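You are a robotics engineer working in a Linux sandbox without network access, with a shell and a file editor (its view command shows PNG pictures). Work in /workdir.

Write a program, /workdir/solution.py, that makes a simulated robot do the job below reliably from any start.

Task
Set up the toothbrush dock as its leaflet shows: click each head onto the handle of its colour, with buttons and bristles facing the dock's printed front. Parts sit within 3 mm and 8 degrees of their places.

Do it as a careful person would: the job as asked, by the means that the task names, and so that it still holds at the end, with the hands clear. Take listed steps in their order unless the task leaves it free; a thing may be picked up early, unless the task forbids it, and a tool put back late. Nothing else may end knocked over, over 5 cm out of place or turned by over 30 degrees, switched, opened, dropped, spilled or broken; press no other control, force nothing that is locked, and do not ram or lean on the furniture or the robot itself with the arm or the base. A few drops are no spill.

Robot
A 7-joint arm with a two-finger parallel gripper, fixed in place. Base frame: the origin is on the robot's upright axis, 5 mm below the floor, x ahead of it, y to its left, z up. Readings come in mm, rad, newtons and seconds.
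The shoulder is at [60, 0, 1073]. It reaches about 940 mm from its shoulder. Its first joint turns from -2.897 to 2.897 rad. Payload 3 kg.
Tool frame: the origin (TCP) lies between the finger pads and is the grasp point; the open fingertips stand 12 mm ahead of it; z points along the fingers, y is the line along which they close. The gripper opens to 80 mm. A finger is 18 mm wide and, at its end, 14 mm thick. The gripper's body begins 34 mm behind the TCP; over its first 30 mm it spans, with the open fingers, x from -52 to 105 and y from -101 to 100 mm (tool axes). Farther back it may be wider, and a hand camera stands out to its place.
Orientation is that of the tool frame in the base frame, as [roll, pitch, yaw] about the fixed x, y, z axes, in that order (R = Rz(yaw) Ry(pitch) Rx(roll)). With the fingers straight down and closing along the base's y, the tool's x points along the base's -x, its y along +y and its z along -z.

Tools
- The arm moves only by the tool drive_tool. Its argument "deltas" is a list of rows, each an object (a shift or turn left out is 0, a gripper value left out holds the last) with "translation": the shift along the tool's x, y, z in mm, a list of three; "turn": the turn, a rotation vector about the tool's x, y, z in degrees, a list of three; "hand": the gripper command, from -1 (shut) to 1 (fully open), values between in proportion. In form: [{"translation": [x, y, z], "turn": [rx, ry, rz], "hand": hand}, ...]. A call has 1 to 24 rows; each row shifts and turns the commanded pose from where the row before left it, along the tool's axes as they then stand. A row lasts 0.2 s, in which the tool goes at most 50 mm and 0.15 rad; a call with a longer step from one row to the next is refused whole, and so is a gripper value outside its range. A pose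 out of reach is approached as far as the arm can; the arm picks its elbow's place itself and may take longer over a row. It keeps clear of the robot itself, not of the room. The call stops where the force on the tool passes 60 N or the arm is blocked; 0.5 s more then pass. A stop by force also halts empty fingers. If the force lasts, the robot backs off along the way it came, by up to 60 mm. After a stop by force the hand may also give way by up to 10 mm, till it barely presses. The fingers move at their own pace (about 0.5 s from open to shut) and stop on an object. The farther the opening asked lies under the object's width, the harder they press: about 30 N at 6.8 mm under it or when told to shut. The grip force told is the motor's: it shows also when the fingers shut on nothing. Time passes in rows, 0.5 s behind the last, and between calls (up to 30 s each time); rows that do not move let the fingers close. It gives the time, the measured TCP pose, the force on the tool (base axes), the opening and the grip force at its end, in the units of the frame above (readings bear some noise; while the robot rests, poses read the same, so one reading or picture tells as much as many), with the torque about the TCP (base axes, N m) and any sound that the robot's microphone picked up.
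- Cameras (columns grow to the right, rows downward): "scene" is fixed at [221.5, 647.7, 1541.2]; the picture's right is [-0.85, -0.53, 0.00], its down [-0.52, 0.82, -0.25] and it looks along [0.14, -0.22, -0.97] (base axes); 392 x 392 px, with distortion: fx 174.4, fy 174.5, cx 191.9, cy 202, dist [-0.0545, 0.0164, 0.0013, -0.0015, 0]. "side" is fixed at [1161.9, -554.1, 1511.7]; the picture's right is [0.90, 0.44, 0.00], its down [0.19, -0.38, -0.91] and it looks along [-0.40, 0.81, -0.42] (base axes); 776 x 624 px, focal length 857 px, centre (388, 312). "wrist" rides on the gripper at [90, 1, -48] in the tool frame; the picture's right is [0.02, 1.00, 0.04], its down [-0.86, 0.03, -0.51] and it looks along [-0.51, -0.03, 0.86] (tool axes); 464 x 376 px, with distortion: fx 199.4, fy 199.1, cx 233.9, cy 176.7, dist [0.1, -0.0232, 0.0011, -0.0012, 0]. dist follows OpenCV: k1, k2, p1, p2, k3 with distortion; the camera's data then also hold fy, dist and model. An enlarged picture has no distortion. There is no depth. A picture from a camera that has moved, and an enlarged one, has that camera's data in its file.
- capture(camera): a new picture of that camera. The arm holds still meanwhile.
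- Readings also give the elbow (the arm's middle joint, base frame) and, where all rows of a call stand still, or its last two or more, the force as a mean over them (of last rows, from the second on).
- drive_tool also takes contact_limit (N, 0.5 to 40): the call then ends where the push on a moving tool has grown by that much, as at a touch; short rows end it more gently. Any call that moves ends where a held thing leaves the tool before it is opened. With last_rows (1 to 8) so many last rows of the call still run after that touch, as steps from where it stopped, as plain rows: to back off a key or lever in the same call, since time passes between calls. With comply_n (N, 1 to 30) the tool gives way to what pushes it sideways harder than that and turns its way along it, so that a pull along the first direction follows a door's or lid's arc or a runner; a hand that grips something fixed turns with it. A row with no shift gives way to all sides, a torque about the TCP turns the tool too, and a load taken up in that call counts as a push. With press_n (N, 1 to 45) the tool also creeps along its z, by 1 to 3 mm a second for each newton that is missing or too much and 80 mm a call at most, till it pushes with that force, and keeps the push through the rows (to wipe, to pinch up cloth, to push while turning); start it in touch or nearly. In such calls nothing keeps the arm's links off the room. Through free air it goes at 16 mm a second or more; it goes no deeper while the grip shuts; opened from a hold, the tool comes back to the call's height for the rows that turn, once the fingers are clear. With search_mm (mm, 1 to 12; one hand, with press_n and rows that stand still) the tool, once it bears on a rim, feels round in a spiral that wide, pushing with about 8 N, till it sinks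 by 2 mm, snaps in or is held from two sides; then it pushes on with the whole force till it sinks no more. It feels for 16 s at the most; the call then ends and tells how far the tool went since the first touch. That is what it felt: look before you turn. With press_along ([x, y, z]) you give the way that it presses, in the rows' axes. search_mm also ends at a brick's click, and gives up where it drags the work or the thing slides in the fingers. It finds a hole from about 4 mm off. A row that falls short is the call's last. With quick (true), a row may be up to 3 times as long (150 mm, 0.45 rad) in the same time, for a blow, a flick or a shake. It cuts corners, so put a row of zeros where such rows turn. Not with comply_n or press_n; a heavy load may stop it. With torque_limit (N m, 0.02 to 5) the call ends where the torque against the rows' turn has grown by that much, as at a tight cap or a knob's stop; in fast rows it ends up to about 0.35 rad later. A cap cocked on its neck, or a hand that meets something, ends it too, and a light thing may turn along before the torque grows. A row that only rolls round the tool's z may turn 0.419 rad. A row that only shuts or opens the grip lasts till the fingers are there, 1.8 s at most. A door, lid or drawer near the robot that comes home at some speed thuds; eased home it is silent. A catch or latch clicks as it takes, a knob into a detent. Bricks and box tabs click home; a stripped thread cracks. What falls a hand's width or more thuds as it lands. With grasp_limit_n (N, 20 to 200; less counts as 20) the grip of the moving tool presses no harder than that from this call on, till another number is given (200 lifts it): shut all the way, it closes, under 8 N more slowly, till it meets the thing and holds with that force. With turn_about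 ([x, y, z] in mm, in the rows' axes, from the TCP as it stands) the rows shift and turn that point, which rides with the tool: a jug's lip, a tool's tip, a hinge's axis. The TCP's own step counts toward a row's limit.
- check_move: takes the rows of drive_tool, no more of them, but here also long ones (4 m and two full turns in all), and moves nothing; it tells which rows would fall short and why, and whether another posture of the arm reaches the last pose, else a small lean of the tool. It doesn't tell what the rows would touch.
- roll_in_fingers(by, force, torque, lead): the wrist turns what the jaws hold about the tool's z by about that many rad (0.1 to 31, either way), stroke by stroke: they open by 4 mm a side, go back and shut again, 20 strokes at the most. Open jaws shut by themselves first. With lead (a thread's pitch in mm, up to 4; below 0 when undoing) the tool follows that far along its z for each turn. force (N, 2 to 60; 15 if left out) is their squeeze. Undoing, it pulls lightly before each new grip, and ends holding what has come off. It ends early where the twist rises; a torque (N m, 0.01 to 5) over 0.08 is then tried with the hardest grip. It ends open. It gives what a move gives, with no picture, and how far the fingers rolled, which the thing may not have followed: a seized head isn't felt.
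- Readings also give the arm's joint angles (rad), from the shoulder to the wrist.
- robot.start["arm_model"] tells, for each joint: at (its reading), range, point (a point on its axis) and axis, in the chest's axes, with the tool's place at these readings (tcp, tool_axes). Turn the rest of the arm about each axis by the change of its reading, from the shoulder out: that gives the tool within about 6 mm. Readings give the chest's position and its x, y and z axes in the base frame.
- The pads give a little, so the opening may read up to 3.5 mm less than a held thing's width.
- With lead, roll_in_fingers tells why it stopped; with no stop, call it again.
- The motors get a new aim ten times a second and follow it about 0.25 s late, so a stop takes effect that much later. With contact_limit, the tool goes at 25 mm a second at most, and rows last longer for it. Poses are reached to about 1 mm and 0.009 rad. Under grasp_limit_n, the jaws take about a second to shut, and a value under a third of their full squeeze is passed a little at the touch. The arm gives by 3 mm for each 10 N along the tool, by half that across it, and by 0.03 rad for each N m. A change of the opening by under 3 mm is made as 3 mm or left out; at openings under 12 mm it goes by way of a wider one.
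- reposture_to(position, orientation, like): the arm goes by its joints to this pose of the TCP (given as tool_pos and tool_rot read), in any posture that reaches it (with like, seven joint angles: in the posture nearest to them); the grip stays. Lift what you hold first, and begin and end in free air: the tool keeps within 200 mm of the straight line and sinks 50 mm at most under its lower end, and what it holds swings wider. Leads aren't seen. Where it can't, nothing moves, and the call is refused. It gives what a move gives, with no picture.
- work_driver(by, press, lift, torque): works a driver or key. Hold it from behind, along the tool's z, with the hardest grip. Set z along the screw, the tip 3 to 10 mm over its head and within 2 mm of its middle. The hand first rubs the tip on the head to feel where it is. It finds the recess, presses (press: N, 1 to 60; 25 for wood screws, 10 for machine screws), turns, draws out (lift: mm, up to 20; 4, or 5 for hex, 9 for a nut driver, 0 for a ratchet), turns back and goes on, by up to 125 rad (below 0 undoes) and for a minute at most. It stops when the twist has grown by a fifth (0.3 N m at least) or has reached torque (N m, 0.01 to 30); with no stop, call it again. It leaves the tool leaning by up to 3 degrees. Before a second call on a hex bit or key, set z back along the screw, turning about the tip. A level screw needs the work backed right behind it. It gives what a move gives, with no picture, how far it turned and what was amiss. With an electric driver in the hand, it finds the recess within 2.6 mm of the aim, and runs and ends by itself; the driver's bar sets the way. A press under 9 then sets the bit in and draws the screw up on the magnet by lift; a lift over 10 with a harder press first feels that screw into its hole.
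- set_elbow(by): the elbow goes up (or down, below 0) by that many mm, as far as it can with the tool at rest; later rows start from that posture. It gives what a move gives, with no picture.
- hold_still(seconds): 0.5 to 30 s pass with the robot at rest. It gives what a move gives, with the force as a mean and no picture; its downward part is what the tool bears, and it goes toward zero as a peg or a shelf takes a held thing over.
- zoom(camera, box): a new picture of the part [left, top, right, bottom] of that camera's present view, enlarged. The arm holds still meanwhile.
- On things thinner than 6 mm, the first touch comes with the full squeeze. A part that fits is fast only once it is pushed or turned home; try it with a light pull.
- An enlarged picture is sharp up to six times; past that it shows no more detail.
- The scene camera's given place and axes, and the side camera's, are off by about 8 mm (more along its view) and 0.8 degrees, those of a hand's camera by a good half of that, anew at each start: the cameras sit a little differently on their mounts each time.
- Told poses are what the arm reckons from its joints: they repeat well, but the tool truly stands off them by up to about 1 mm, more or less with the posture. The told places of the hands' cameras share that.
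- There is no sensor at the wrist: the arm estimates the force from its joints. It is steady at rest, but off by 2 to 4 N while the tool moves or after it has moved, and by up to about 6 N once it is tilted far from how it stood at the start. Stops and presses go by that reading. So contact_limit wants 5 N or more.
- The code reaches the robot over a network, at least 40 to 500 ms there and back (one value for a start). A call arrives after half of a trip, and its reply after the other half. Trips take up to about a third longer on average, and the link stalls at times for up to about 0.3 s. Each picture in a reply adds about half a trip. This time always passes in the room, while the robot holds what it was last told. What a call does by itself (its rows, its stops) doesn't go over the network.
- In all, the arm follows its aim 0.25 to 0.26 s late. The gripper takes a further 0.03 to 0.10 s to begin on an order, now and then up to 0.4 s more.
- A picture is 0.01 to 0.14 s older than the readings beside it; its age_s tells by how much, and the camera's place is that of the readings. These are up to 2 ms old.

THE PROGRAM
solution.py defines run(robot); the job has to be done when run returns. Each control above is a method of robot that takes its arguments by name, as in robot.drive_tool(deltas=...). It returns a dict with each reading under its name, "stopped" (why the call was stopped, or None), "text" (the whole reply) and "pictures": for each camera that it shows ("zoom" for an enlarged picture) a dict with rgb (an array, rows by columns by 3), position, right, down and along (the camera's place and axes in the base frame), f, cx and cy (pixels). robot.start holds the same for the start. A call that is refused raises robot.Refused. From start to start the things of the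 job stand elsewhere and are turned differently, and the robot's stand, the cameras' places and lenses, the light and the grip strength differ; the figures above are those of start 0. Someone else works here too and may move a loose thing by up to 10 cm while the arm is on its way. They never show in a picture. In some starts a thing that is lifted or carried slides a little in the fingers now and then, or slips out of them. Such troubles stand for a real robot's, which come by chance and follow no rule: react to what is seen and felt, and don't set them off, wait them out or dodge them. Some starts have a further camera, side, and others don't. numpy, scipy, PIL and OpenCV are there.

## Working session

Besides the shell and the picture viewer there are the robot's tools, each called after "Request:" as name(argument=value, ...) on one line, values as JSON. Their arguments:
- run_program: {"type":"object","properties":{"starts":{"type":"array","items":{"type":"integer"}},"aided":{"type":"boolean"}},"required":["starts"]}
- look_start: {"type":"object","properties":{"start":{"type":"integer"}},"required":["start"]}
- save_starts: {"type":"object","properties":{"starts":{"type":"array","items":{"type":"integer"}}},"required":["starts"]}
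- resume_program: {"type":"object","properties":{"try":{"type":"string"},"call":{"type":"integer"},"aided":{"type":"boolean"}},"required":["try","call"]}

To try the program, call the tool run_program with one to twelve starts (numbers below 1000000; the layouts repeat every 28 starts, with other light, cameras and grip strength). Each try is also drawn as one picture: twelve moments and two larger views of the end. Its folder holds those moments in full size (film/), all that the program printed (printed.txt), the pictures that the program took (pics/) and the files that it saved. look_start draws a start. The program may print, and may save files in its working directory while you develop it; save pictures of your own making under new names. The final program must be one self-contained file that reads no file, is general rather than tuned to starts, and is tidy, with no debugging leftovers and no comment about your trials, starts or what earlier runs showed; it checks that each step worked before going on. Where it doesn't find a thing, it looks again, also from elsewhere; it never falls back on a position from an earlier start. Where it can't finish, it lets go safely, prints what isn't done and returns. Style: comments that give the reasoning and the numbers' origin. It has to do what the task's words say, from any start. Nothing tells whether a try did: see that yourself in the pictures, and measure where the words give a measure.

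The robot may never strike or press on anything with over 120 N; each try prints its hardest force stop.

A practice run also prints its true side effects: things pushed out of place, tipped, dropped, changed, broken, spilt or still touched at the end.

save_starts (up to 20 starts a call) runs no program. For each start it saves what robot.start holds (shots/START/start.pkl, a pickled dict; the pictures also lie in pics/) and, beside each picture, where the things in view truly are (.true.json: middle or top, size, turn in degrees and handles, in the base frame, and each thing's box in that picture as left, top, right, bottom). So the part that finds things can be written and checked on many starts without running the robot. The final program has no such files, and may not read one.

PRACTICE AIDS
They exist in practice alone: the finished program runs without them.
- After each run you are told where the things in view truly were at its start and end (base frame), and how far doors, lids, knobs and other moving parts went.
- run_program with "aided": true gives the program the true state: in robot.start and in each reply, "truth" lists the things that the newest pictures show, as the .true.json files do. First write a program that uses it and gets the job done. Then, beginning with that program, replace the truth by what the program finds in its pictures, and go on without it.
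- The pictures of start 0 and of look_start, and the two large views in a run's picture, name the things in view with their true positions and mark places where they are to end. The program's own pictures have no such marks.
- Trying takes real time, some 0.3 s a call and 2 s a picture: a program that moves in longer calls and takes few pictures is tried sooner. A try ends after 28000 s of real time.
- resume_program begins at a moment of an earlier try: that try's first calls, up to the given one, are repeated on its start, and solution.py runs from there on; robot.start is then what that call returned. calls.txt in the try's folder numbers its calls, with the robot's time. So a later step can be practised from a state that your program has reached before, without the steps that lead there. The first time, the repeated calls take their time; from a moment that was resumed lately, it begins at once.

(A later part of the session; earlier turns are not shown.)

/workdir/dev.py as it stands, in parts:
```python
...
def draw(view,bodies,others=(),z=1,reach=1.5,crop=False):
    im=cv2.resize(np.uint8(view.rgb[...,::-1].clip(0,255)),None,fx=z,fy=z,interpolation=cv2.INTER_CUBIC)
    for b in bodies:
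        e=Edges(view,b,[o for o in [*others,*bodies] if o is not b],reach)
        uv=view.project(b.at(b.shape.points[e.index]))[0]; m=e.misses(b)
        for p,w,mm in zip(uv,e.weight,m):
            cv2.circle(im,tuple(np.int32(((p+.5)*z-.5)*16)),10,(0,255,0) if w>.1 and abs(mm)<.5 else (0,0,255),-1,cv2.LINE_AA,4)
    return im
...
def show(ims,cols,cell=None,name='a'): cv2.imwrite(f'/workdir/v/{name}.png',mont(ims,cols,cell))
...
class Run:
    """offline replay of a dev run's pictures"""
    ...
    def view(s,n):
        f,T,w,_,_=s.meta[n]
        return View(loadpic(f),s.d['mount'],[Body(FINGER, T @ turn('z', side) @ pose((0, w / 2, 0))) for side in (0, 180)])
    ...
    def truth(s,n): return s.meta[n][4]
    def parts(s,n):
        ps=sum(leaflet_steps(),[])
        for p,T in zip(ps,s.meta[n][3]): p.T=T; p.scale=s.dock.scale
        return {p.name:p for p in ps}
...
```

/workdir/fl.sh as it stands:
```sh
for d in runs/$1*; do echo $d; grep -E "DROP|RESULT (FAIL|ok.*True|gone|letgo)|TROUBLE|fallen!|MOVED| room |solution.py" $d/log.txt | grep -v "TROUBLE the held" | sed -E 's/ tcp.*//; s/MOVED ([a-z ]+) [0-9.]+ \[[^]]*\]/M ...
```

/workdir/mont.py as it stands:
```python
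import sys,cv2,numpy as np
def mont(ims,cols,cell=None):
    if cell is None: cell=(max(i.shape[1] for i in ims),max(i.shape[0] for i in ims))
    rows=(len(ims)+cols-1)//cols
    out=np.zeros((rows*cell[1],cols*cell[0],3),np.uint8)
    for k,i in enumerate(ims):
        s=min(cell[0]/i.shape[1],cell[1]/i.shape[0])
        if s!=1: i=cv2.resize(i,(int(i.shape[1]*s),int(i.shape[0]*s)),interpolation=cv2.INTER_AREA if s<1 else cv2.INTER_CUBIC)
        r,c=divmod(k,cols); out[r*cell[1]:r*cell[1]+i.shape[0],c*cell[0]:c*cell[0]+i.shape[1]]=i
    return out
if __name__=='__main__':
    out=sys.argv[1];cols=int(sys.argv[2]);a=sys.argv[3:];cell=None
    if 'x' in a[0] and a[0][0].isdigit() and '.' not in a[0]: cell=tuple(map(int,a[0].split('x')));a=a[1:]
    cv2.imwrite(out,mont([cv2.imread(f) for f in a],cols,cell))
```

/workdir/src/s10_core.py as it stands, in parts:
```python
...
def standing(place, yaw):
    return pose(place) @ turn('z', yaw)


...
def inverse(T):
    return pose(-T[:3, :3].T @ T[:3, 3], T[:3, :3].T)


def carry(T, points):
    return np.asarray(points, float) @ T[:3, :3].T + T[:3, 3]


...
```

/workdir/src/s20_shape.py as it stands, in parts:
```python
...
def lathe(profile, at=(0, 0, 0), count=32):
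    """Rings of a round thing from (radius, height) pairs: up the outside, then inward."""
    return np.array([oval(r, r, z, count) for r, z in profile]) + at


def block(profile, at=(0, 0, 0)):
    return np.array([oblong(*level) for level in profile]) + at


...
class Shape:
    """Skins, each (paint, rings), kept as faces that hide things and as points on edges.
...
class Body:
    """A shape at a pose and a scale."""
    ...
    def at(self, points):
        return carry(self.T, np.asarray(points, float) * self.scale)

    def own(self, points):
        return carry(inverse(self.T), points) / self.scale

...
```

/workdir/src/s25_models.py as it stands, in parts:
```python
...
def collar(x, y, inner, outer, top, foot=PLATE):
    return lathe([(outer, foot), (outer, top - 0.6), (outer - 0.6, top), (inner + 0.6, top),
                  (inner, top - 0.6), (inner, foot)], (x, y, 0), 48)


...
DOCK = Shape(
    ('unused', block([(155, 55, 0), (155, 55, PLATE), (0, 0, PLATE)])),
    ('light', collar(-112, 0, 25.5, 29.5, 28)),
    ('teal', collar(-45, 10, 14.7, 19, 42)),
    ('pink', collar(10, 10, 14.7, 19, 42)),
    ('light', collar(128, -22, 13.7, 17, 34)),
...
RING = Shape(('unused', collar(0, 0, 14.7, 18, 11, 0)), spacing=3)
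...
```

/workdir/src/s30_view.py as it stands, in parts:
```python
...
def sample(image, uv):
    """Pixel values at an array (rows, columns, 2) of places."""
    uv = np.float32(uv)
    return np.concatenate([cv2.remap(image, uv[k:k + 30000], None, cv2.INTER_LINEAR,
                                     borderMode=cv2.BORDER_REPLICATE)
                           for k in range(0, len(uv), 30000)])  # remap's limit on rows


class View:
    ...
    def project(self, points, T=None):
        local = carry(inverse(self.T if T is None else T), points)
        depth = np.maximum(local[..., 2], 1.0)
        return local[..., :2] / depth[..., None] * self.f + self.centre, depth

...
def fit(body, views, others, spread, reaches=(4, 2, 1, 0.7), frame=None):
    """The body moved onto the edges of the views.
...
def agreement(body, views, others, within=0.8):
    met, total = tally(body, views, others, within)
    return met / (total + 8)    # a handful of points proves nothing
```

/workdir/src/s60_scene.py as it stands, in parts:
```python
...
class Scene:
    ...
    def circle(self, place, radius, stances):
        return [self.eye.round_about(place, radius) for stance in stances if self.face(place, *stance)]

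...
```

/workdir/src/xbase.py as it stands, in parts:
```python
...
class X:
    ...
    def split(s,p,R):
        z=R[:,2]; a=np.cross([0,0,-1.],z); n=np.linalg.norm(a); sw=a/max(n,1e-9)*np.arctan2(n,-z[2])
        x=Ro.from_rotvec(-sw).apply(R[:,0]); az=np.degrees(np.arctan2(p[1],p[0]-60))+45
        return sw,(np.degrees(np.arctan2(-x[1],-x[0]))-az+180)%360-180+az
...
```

```bash
cd /workdir && bash fl.sh 025 130 70
```

```text
runs/025_start29
72 DROP right yellow head 9 34 [-236.1 53.7 133.4]
79 MOVED yellow brush head [504 340 622] -28 91
117 fallen! right yellow head 5 0.92 err -0.5 -0 -1.1 yaw 3 tilt 0/0
157 RESULT ok right yellow head True 99
163 TROUBLE the left yellow head is no longer where it was
190 fallen! left yellow head 5 0.34 err -487.1 397.9 -44.3 yaw -112 tilt 84/0
211 fallen! left yellow head 5 0.27 err -529.1 368.4 -40.1 yaw 37 tilt 110/0
223 RESULT gone left yellow head
223 TROUBLE the left yellow head was not found
230 TROUBLE the left yellow head was not found
235 TROUBLE the left yellow head was not found
240 TROUBLE the left yellow head was not found
241 RESULT FAIL left yellow head True the left yellow head was not found
253 TROUBLE a move ended early (stopped in row 6: the held thing left the tool; the commanded pose is now the measured one)
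257 MOVED clear brush cover [262 652 859] -168 0
293 DROP cover 1 27 [-258.9 174.5 65.8]
361 RESULT ok cover True 120
374 DROP cover 23 34 [-198.4 139.3 125.8]
381 MOVED clear brush cover [249 698 851] -116 86
381 MOVED rinse cup [322 603 854] 72 0
404 fallen! cover 5 0.86 err -0.4 0.2 -1.3 yaw -0 tilt 94/86
404 room teal handle 458 [150 -10 0 0 108.6] [-405.8 147.4 3.5]
444 TROUBLE the fingers did not close on the cover
448 MOVED clear brush cover [255 684 850] -116 88
473 fallen! cover 5 0.48 err 25.7 -20.5 -2.8 yaw 4 tilt 88/88
494 fallen! cover 5 0.94 err -1 -0 -1.8 yaw -3 tilt 89/88
527 MOVED clear brush cover [359 449 870] 98 90
545 fallen! cover 5 0.89 err -0.3 0.3 -1.1 yaw 87 tilt 90/90
609 RESULT ok cover True 248
621 DROP cover 3 29 [76.5 23 125.1]
686 fallen! right yellow head 5 0.29 err -525.8 374.3 -51.9 yaw 168 tilt 35/0
698 RESULT gone right yellow head
704 RESULT ok cover True 95
717 DROP toothpaste tube 12 48 [-130.6 39.9 126.3]
725 MOVED toothpaste tube [358 493 889] 160 0
787 RESULT ok toothpaste tube True 83
801 DROP floss box 31 39 [7.1 -3.1 85.1]
808 MOVED floss box [181 219 2] 163 90
831 fallen! floss box 5 0.26 err 75.4 188.3 788.9 yaw 77 tilt 90/90
854 fallen! floss box 5 0.24 err -23.9 250.9 786 yaw -14 tilt 25/90
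876 fallen! floss box 5 0.19 err -62.5 271.9 791.6 yaw -13 tilt 150/90
876 RESULT gone floss box
876 TROUBLE the floss box was not found
882 TROUBLE the floss box was not found
887 TROUBLE the floss box was not found
892 TROUBLE the floss box was not found
893 RESULT FAIL floss box True the floss box was not found
906 DROP cup 10 14 [-120.8 15 64.1]
913 MOVED rinse cup [175 110 72] 111 87
948 RESULT gone cup
948 TROUBLE the cup was not found
953 TROUBLE the cup was not found
958 TROUBLE the cup was not found
963 TROUBLE the cup was not found
964 RESULT FAIL cup True the cup was not found
977 DROP teal handle 20 28 [-137 45.1 125.4]
985 MOVED teal toothbrush handle [247 645 831] 77 91
1008 fallen! teal handle 5 0.96 err -0.4 0.4 -1.7 yaw 0 tilt 91/91
1079 RESULT ok teal handle True 115
1092 DROP pink handle 12 42 [-335.5 178.6 185.6]
1100 MOVED pink toothbrush handle [144 591 834] 126 88
1100 MOVED teal brush head [-105 333 1] -146 91
1100 MOVED pink brush head [-255 473 0] 81 90
1106 MOVED toothbrush tray [215 623 824] -26 0
1124 fallen! pink handle 5 0.95 err -0.1 0.1 -0.9 yaw -0 tilt 88/88
1135 fallen! pink head 5 0.80 err 434.7 135.5 826.4 yaw 50 tilt 99/90
1179 fallen! teal head 5 0.66 err 541 117.4 913.3 yaw -152 tilt 176/91
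1187 MOVED toothbrush tray [216 621 824] -25 0
1215 MOVED pink toothbrush handle [450 414 905] 126 0
1215 MOVED toothbrush tray [167 605 824] -50 0
runs/025_start32
70 DROP right yellow head 5 26 [-396.2 -105.6 101.4]
78 MOVED yellow brush head [286 605 839] 60 91
171 RESULT ok right yellow head True 114
177 TROUBLE the left yellow head is no longer where it was
207 fallen! left yellow head 5 0.92 err 0.4 -0.2 0 yaw 0 tilt 91/91
207 room teal head 33 [-90 0 0 0 61.8] [-302.5 -52.5 3.6]
246 DROP left yellow head 22 41 [-162.8 -43.7 145.4]
254 MOVED teal toothbrush handle [396 671 906] -56 0
254 MOVED pink toothbrush handle [350 718 906] -110 0
254 MOVED yellow brush head [505 456 834] -77 90
254 MOVED clear brush cover [432 605 874] 4 0
254 MOVED rinse cup [497 544 869] 46 0
254 MOVED teal brush head [432 552 866] -140 0
254 MOVED pink brush head [324 571 866] -82 0
259 MOVED toothbrush tray [392 602 837] -45 0
287 fallen! left yellow head 5 0.94 err -0.3 0.2 -0.1 yaw 1 tilt 90/90
300 MOVED teal toothbrush handle [387 686 907] -57 16
300 MOVED pink toothbrush handle [343 734 907] -115 16
300 MOVED clear brush cover [416 621 874] 6 0
300 MOVED floss box [382 527 854] -129 0
300 MOVED toothpaste tube [428 495 890] -7 22
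300 MOVED rinse cup [473 574 869] 52 0
300 MOVED teal brush head [447 551 839] 22 87
300 MOVED pink brush head [340 571 839] -151 91
316 MOVED yellow brush head [646 349 855] 129 90
327 MOVED toothbrush tray [372 633 837] -47 0
333 fallen! cup 5 0.43 err -3.5 -82.7 37.3 yaw -10 tilt 91/0
344 fallen! left yellow head 5 0.94 err 0.3 -0.4 -0.2 yaw -1 tilt 90/90
375 fallen! teal head 5 0.83 err 0.3 0.3 -0.1 yaw 0 tilt 87/87
404 MOVED yellow brush head [643 344 855] 132 90
423 fallen! left yellow head 5 0.96 err 0.2 -0.3 -0.3 yaw 1 tilt 90/90
453 room toothpaste tube 46 [0 10 0 0 94.2] [-430.2 -64.8 3.7]
459 TROUBLE the toothpaste tube is no longer where it was
486 fallen! toothpaste tube 5 0.89 err 0.4 0.1 0.5 yaw -0 tilt 22/22
496 fallen! pink head 5 0.93 err 0.5 -0.4 -0.4 yaw 0 tilt 91/91
496 room cover 13 [0 10 -15.7 0 77.5] [-443.8 -65.8 3.7]
499 TROUBLE something near the cover has been moved
525 fallen! teal handle 5 0.88 err 0.5 -0.1 0.1 yaw -1 tilt 16/16
535 fallen! pink handle 5 0.91 err 0 -0.3 0.3 yaw 1 tilt 16/16
535 TROUBLE there is no free way to move the teal head
541 TROUBLE there is no free way to move the teal head
546 TROUBLE there is no free way to move the teal head
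551 TROUBLE there is no free way to move the teal head
552 RESULT FAIL left yellow head True there is no free way to move the teal head
566 DROP cover 41 44 [77.5 24.2 129.3]
574 MOVED clear brush cover [751 311 899] -180 0
636 RESULT ok cover True 84
649 DROP cover 2 38 [75.8 24.5 89]
685 RESULT ok cover True 49
699 DROP cover 38 38 [-348.7 -17.5 60.5]
707 MOVED clear brush cover [404 635 861] -30 90
707 MOVED rinse cup [485 576 869] 54 0
730 fallen! cover 5 0.88 err 0.2 -0.5 -0.2 yaw 62 tilt 91/90
730 room teal handle 396 [45 0 0 0 116.2] [-62 -34 20]
787 TROUBLE the cover does not go into its place
849 RESULT ok cover True 164
856 TROUBLE a move ended early (stopped in row 3: the force on the tool changed by as much as was asked; the commanded pose now li
860 MOVED toothpaste tube [430 493 889] -6 25
883 fallen! toothpaste tube 5 0.87 err -0.4 0.3 0.8 yaw -0 tilt 25/25
889 TROUBLE a move ended early (stopped in row 4: the force on the tool changed by as much as was asked; the commanded pose now li
893 MOVED toothpaste tube [435 463 846] 25 108
917 fallen! toothpaste tube 5 0.96 err -0.3 -0.4 0 yaw -0 tilt 108/108
930 DROP toothpaste tube 14 42 [-252.1 -37.1 169]
937 MOVED toothpaste tube [464 476 837] -51 94
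937 MOVED teal brush head [393 676 848] 164 111
963 fallen! toothpaste tube 5 0.96 err -0.3 0.1 0.2 yaw 0 tilt 94/94
970 TROUBLE a move ended early (stopped in row 5: the force on the tool changed by as much as was asked; the commanded pose now li
996 fallen! toothpaste tube 5 0.94 err -0.3 0.2 0.4 yaw 0 tilt 94/94
1003 TROUBLE a move ended early (stopped in row 5: the force on the tool changed by as much as was asked; the commanded pose now l
1029 fallen! toothpaste tube 5 0.95 err -0.4 0.1 0.4 yaw 0 tilt 94/94
```

```bash
cd /workdir && ls shots | head -50 | tr '\n' ' '; ls shots/0 shots/0/pics; python3 - <<'E'
import json,glob,numpy as np
for s in range(14):
    T={}
    for f in glob.glob(f'shots/{s}/**/*.true.json',recursive=True):
        d=json.load(open(f))
        d=d if isinstance(d,list) else d.get('things',d)
        for t in d:
            if 'centre' in t: T[(t['name'],tuple(t['centre']))]=t
    tr=[t for t in T.values() if t['name']=='toothbrush tray']; dk=[t for t in T.values() if t['name']=='toothbrush dock']
    if not tr: print(s,'no tray'); continue
    tr=tr[0]; a=np.radians(tr['yaw']); R=np.array([[np.cos(a),np.sin(a)],[-np.sin(a),np.cos(a)]])
    print(s,tr['size'],dk and dk[0]['size'],tr['yaw'],dk and dk[0]['yaw'],' '.join(f"{n[:4]}{n.split()[-1][:3]}{np.round(R@(np.array(c)-tr['centre'])[:2]).astype(int)}" for (n,c),t in sorted(T.items()) if any(k in n for k in('handle','head','brush cover','floss','tube','rinse'))))
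E
```

```text
0 1 10 11 12 13 2 3 4 5 56 57 58 59 6 60 61 62 63 64 65 66 67 68 69 7 8 84 85 86 87 88 89 9 shots/0:
pics
start.pkl

shots/0/pics:
000_scene.json
000_scene.png
000_scene.true.json
000_side.json
000_side.png
000_side.true.json
000_wrist.json
000_wrist.png
000_wrist.true.json
0 no tray
1 no tray
2 [273.0, 175.0, 19.0] [302.0, 107.0, 45.0] -56.0 -38.0 cleacov[34 28] flosbox[ 74 -32] pinkhea[ 18 -40] pinkhan[-104   48] rinscup[97 37] tealhea[-15 -37] tealhan[-43  49] toottub[111 -46] yellhea[-56 -77] yellhea[-82 -39]
3 [279.0, 180.0, 20.0] [309.0, 110.0, 46.0] -40.0 -43.0 cleacov[ 8 32] flosbox[ 51 -38] pinkhea[ 13 -43] pinkhan[-106   49] rinscup[103  38] tealhea[-60 -61] tealhan[-44  49] toottub[114 -47] yellhea[-97 -53] yellhea[-22 -63]
4 [293.0, 188.0, 21.0] [325.0, 115.0, 48.0] -44.0 -48.0 cleacov[27 31] flosbox[ 73 -68] pinkhea[-26 -71] pinkhan[-112   52] rinscup[115  33] tealhea[-108  -56] tealhan[-45  52] toottub[119 -50] yellhea[-56 -63] yellhea[  7 -69]
5 [294.0, 189.0, 21.0] [326.0, 116.0, 48.0] -47.0 -56.0 cleacov[12 28] flosbox[ 73 -54] pinkhea[ 30 -54] pinkhan[-111   52] rinscup[119  45] tealhea[-17 -65] tealhan[-46  53] toottub[120 -49] yellhea[-128  -69] yellhea[-82 -71]
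6 [268.0, 173.0, 19.0] [297.0, 105.0, 44.0] -38.0 -38.0 cleacov[18 48] flosbox[ 51 -50] pinkhea[-54 -41] pinkhan[-103   47] rinscup[96 27] tealhea[ 19 -34] tealhan[-43  48] toottub[110 -45] yellhea[-92 -39] yellhea[-42 -68]
7 [260.0, 167.0, 19.0] [288.0, 102.0, 43.0] -57.0 -58.0 cleacov[20 33] flosbox[ 71 -36] pinkhea[-35 -64] pinkhan[-99  45] rinscup[93 52] tealhea[-84 -30] tealhan[-41  46] toottub[106 -44] yellhea[-77 -65] yellhea[  6 -67]
8 [264.0, 170.0, 19.0] [293.0, 104.0, 43.0] -42.0 -52.0 cleacov[29 40] flosbox[ 58 -31] pinkhea[-94 -33] pinkhan[-101   48] rinscup[105  28] tealhea[-28 -50] tealhan[-41  47] toottub[107 -46] yellhea[-66 -36] yellhea[  3 -56]
9 no tray
10 no tray
11 no tray
12 [269.0, 173.0, 19.0] [298.0, 106.0, 44.0] -51.0 -40.0 cleacov[26 46] flosbox[ 60 -55] pinkhea[  7 -42] pinkhan[-102   49] rinscup[105  18] tealhea[-70 -41] tealhan[-41  49] toottub[109 -47] yellhea[-98 -35] yellhea[-22 -39]
13 [299.0, 192.0, 21.0] [330.0, 117.0, 49.0] -54.0 -42.0 cleacov[23 29] flosbox[ 66 -75] pinkhea[-83 -78] pinkhan[-114   53] rinscup[102  21] tealhea[-48 -56] tealhan[-46  53] toottub[122 -52] yellhea[-139  -62] yellhea[ -5 -46]
```

```bash
cd /workdir && cat dev.py; ls runs/025_start32 runs/025_start32/pics | head -30
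```

```text
import glob,json,pickle,os,sys,time
from mont import mont
for _f in sorted(glob.glob('/workdir/src/s[0-9]*.py')): exec(compile(open(_f).read(),_f,'exec'))
np.set_printoptions(precision=2,suppress=True,linewidth=170)
def loadpic(f):
    d=json.load(open(f[:-4]+'.json')); d={k:(np.array(v) if isinstance(v,list) else v) for k,v in d.items()}
    d['rgb']=cv2.imread(f)[...,::-1].copy(); return d
def draw(view,bodies,others=(),z=1,reach=1.5,crop=False):
    im=cv2.resize(np.uint8(view.rgb[...,::-1].clip(0,255)),None,fx=z,fy=z,interpolation=cv2.INTER_CUBIC)
    for b in bodies:
        e=Edges(view,b,[o for o in [*others,*bodies] if o is not b],reach)
        uv=view.project(b.at(b.shape.points[e.index]))[0]; m=e.misses(b)
        for p,w,mm in zip(uv,e.weight,m):
            cv2.circle(im,tuple(np.int32(((p+.5)*z-.5)*16)),10,(0,255,0) if w>.1 and abs(mm)<.5 else (0,0,255),-1,cv2.LINE_AA,4)
    return im
SS=[0,1,2,3,4,6,7,8,9,10,12,13]
def data(s): return pickle.load(open(f'/workdir/runs/005_start{s}/data.pkl','rb'))
def show(ims,cols,cell=None,name='a'): cv2.imwrite(f'/workdir/v/{name}.png',mont(ims,cols,cell))
def shape_of(name):
    w=name.split()
    if 'head' in w and 'brush' in w: return SH.setdefault(name,head_shape(w[0]))
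    if 'handle' in w and 'toothbrush' in w: return SH.setdefault(name,handle_shape(w[0]))
    return {'clear brush cover':COVER,'floss box':FLOSS,'toothpaste tube':TUBE,'rinse cup':CUP}.get(name)
SH={}
def true_parts(truth,s):
    return [(t['name'],Body(shape_of(t['name']),standing([*t['centre'][:2],t['foot_top_z'][0]],t['yaw']),s)) for t in truth if shape_of(t['name'])]
S7=[28,29,31,39,41]
def data7(s): return pickle.load(open(f'/workdir/runs/007_start{s}/data.pkl','rb'))
def true_dock(truth):
    dk=[t for t in truth if t['name']=='toothbrush dock'][0]
    return Body(DOCK,standing([*dk['centre'][:2],dk['foot_top_z'][0]],dk['yaw']),dk['size'][0]/310)
def views_of(d,tags,m=np.eye(4)):
    return [View(v['pic'],m,[Body(FINGER, v['T'] @ turn('z', side) @ pose((0, v['width'] / 2, 0))) for side in (0, 180)]) for v in d['views'] if v['tag'] in tags]
def topmap(P,dock):
    q=carry(inverse(dock.T),P); q=q[np.argsort(q[:,2])]; im=np.full((330,760,3),255,np.uint8)
    uv=np.int32(q[:,:2]*[.65,-.65]+[480,230]); ok=(uv>=0).all(1)&(uv<[760,330]).all(1)&(q[:,2]>-10)
    col=cv2.applyColorMap(np.uint8(q[:,2].clip(0,300)/300*255)[:,None],cv2.COLORMAP_TURBO)[:,0]; col[q[:,2]<30]=215
    im[uv[ok,1],uv[ok,0]]=col[ok]; return im
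NAMES={'cover':'clear brush cover','floss box':'floss box','tube':'toothpaste tube','cup':'rinse cup','teal handle':'teal toothbrush handle','pink handle':'pink toothbrush handle','teal head':'teal brush head','pink head':'pink brush head'}
def miss_of(p,T,truth):
    c=[standing([*t['centre'][:2],t['foot_top_z'][0]],t['yaw'])@pose((0,1.2*('head' in p.name),0)) for t in truth if t['name']==NAMES.get(p.name,'yellow brush head')]
    if not c: return None
    t=min(c,key=lambda t:norm(t[:3,3]-T[:3,3])); return np.r_[T[:3,3]-t[:3,3],wrap(heading(T[:3,0])-heading(t[:3,0]),p.period)]
def note(*a):
    f=lambda x: f'{x:.2f}' if isinstance(x,(float,np.floating)) else '['+' '.join(f'{y:.1f}' for y in x)+']' if isinstance(x,np.ndarray) and x.ndim==1 else str(x)
    print(*map(f,a))
def deg(T): return untwist(T)*[1,1,1,57.3,57.3,57.3]
class Run:
    """offline replay of a dev run's pictures"""
    def __init__(s,name):
        s.dir=glob.glob(f'/workdir/runs/{name}')[0]; s.d=d=pickle.load(open(s.dir+'/data.pkl','rb'))
        s.files=sorted(glob.glob(s.dir+'/pics/*zoom*.png'),key=lambda f:int(os.path.basename(f).split('_')[0])); s.meta={p[0]:(f,*p[1:]) for f,p in zip(s.files,d['pics'])}
        s.dock=Body(DOCK,*d['dock']); s.ns=list(s.meta)
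    def view(s,n):
        f,T,w,_,_=s.meta[n]
        return View(loadpic(f),s.d['mount'],[Body(FINGER, T @ turn('z', side) @ pose((0, w / 2, 0))) for side in (0, 180)])
    def views(s,a,b): return [s.view(n) for n in s.ns if a<=n<=b]
    def T(s,n): return s.meta[n][1]
    def truth(s,n): return s.meta[n][4]
    def parts(s,n):
        ps=sum(leaflet_steps(),[])
        for p,T in zip(ps,s.meta[n][3]): p.T=T; p.scale=s.dock.scale
        return {p.name:p for p in ps}
NAMES['toothpaste tube']='toothpaste tube'
def gripinfo(g): return np.r_[wrap(heading(g.T[:3,1])-90),np.degrees(np.arctan2(-g.T[2,0],-g.T[2,2])),carry(g.T,[0,0,3])]
def job_at(r,n):
    class R: start=r.d['start']
    j=Job(R); j.scene.dock=r.dock; j.scene.clutter=r.d['clutter']; j.eye.mount=r.d['mount']
    for p,T in zip(j.parts,r.meta[n][3]): p.T=T; p.scale=r.dock.scale
    j.arm.aim=r.T(n); j.P={p.name:p for p in j.parts}; return j
TRUTH=[]
def err(p):
    c=[t for t in TRUTH if t['name']==NAMES.get(p.name,'yellow brush head')]
    if not c: return p.T[:3,3]
    t=min(c,key=lambda t:norm(t['centre']-p.middle())); return 'err %.1f %.1f %.1f yaw %.0f tilt %.0f/%s'%(*(p.middle()-t['centre']),wrap(heading(p.T[:3,0])-t.get('yaw',0),p.period),lean(p.T),t.get('tilt'))
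def full_job(r,n):
    n0=[int(l.split()[0]) for l in open(r.dir+'/log.txt') if ' plan ' in l][0]; f=job_at(r,[k for k in r.ns if k>n0][0]); j=job_at(r,[k for k in r.ns if k>n][0])
    j.scene.homes=[p.T[:3,3] for p in f.parts]; j.scene.stands=[Body(p.stand,p.T,p.scale) for p in f.parts if p.stand]; return j
runs/025_start32:
calls.txt
data.pkl
film
film.png
log.txt
pics
printed.txt
solution.py

runs/025_start32/pics:
000_scene.json
000_scene.png
000_side.json
000_side.png
000_wrist.json
000_wrist.png
002_zoom.json
002_zoom.png
006_zoom.json
006_zoom.png
008_zoom.json
008_zoom.png
010_zoom.json
010_zoom.png
013_zoom.json
013_zoom.png
015_zoom.json
015_zoom.png
019_zoom.json
```

```bash
cd /workdir && cat > /tmp/t1.py <<'E'
exec(open('/workdir/dev.py').read())
r=Run('025_start32')
n0=[int(l.split()[0]) for l in open(r.dir+'/log.txt') if ' plan ' in l][0]
ns=[n for n in r.ns if n<=n0][-4:]; print(ns)
tr=[t for n in ns for t in r.truth(n) if t['name']=='toothbrush tray'][0]; print(tr)
TR=Shape(('any',block([(140,90,0),(140,90,20),(137,87,20),(137,87,4)])),spacing=3,creases=True)
b=Body(TR,standing([*tr['centre'][:2],r.dock.T[2,3]],tr['yaw']),r.dock.scale)
show([draw(r.view(n),[b],z=1.5) for n in ns],2)
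E
python3 /tmp/t1.py
```

```text
[51, 53, 55, 57]
{'name': 'toothbrush tray', 'centre': [387.0, 600.0, 837.0], 'size': [293.0, 188.0, 21.0], 'yaw': -44.0, 'tilt': 0, 'foot_top_z': [827.0, 848.0]}
```

View /workdir/v/a.png

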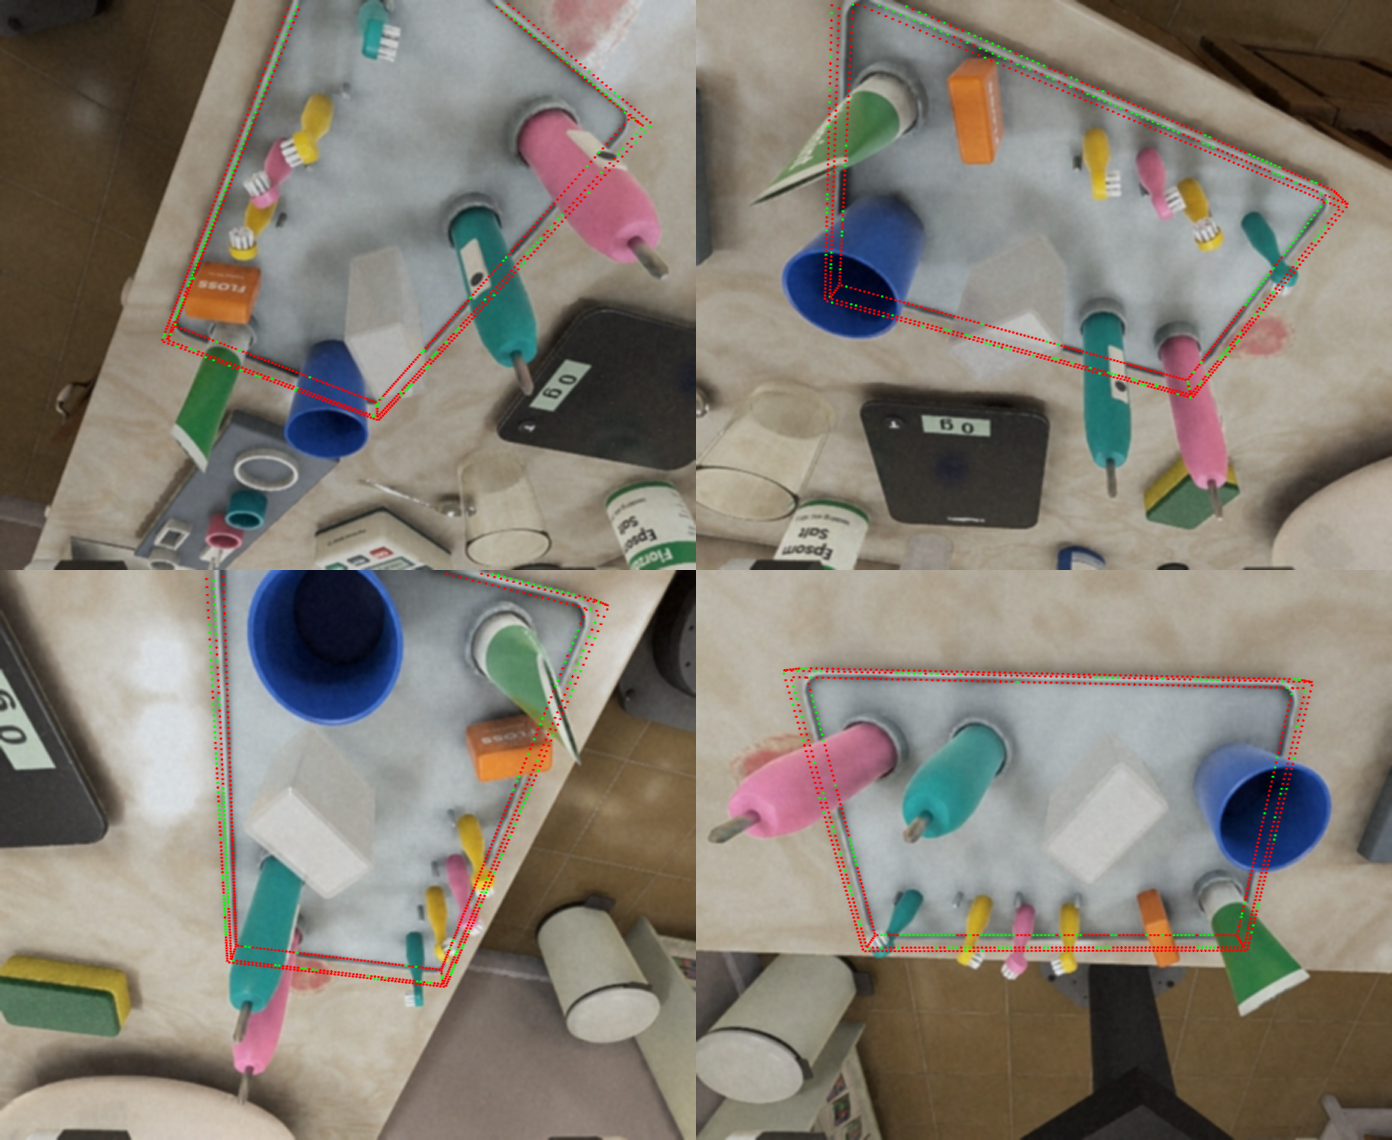

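```bash
cd /workdir && cat > /tmp/t2.py <<'E'
exec(open('/workdir/dev.py').read())
# rectified top views of the tray floor
ims=[]
for name in ('025_start32','025_start29','019_start67','017_start35','017_start40','019_start69'):
    r=Run(name)
    n0=[int(l.split()[0]) for l in open(r.dir+'/log.txt') if ' plan ' in l][0]
    ns=[n for n in r.ns if n<=n0][-4:]
    tr=[t for n in ns for t in r.truth(n) if t['name']=='toothbrush tray']
    if not tr: continue
    tr=tr[0]; b=Body(DOCK,standing([*tr['centre'][:2],r.dock.T[2,3]],tr['yaw']),r.dock.scale)
    v=r.view(ns[-1]); xs,ys=np.meshgrid(np.arange(-160,160,.5),np.arange(110,-110,-.5))
    uv=v.project(b.at(np.stack([xs,ys,xs*0+4],-1)))[0]; im=np.uint8(sample(v.rgb,uv))[...,::-1].copy()
    for x in range(-160,160,20):
        for y in range(-100,110,20): cv2.circle(im,(2*(x+160),2*(110-y)),1,(0,0,255) if x and y else (255,0,0),-1)
    ims.append(im)
show(ims,2)
E
python3 /tmp/t2.py
```

```text
(no output)
```

View /workdir/v/a.png

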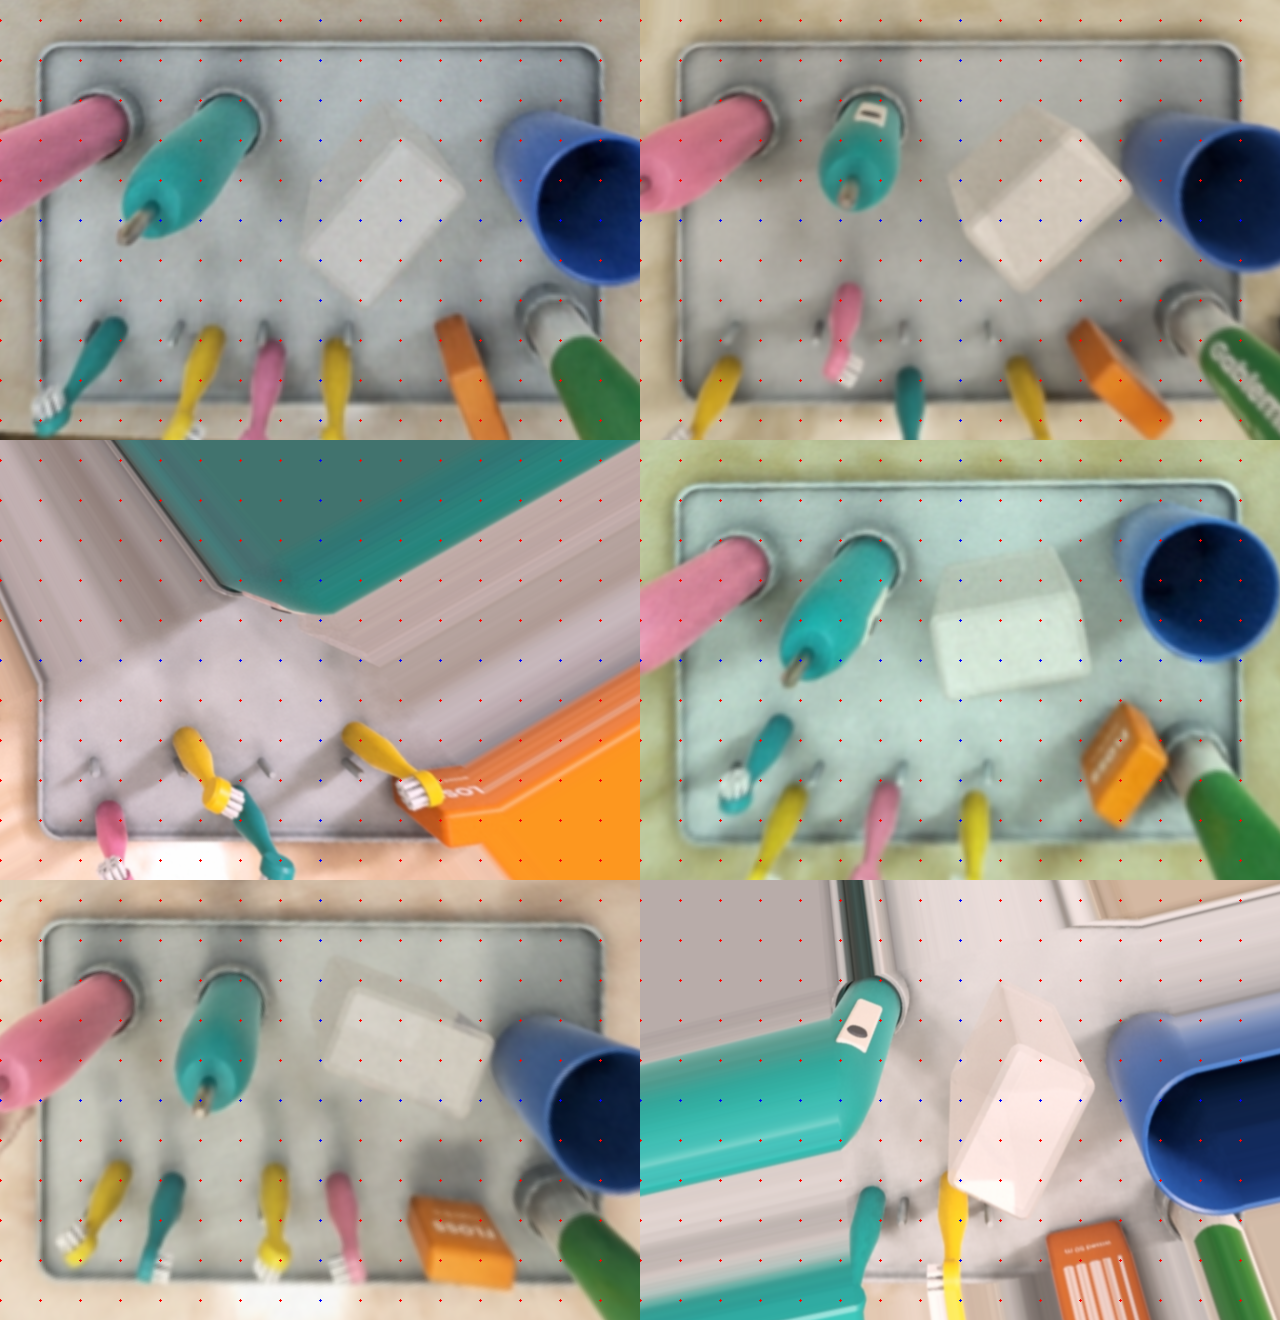

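```bash
cd /workdir && cat > /tmp/t3.py <<'E'
exec(open('/workdir/dev.py').read())
def tray(h,hr):
    return Shape(('any',block([(140,90,0,12),(140,90,h,12),(137.5,87.5,h,9.5),(137.5,87.5,4,9.5)])),
       *[('any',collar(x,y,14.7,18,hr,4)) for x,y in ((-106,49.5),(-43.5,50),(114,-47.5))],
       *[('any',lathe([(2.4,4),(2.4,20),(0,20)],(x,-52,0),8)) for x in (-113,-70.5,-28,14)],spacing=3)
ims=[]
for name in ('025_start32','025_start29','017_start35','017_start40'):
    r=Run(name)
    n0=[int(l.split()[0]) for l in open(r.dir+'/log.txt') if ' plan ' in l][0]
    ns=[n for n in r.ns if n<=n0][-4:]
    tr=[t for n in ns for t in r.truth(n) if t['name']=='toothbrush tray'][0]
    P=list(r.parts([n for n in r.ns if n>n0][0]).values()); V=[r.view(n) for n in ns]
    T=standing([*tr['centre'][:2],r.dock.T[2,3]],tr['yaw'])
    print([np.round(carry(inverse(T),p.T[:3,3])/r.dock.scale,1) for p in P if p.stand is RING])
    out=[]
    for h in (6,8,10,12,14):
        b=fit(Body(tray(h,14),T,r.dock.scale),V,P,(3,3,0,0,0,0.02,0)); out.append(agreement(b,V,P))
    print(np.array(out)); out=[]
    for hr in (10,12,14,16,18,20):
        b=fit(Body(tray(10,hr),T,r.dock.scale),V,P,(3,3,0,0,0,0.02,0)); out.append(agreement(b,V,P))
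    print(np.array(out)); b=fit(Body(tray(10,14),T,r.dock.scale),V,P,(3,3,0,0,0,0.02,0)); print([np.round(b.own(p.T[:3,3]),1) for p in P if p.stand is RING])
    if not ims: ims=[draw(v,[b],P,z=1.5) for v in V]
show(ims,2)
E
python3 /tmp/t3.py
```

```text
[array([114.1, -48.2,   3.9]), array([-43.7,  50.3,   3.6]), array([-106. ,   49.7,    4. ])]
[0.74 0.7  0.66 0.6  0.62]
[0.65 0.65 0.66 0.66 0.62 0.59]
[array([113.7, -47.6,   3.9]), array([-44.1,  50.9,   3.6]), array([-106.4,   50.4,    4. ])]
[array([114.1, -47.8,   3.7]), array([-43.6,  49.5,   3.8]), array([-106.2,   49.1,    3.9])]
[0.74 0.68 0.63 0.6  0.59]
[0.64 0.64 0.63 0.63 0.61 0.58]
[array([113.8, -47.7,   3.7]), array([-43.7,  49.9,   3.8]), array([-106.4,   49.5,    3.9])]
[array([113.6, -47.5,   3.3]), array([-45.4,  49. ,   3.4]), array([-107.5,   49.2,    3.5])]
[0.72 0.69 0.62 0.61 0.57]
[0.62 0.62 0.62 0.63 0.62 0.61]
[array([113. , -48.5,   3.3]), array([-45.4,  49.1,   3.4]), array([-107.5,   49.7,    3.5])]
[array([113.4, -48.9,   4.1]), array([-43.3,  50.9,   3.8]), array([-105.7,   51.1,    3.7])]
[0.77 0.66 0.63 0.58 0.62]
[0.63 0.62 0.63 0.63 0.59 0.57]
[array([113.8, -47.9,   4.1]), array([-43.8,  50.5,   3.8]), array([-106.2,   50.2,    3.7])]
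```

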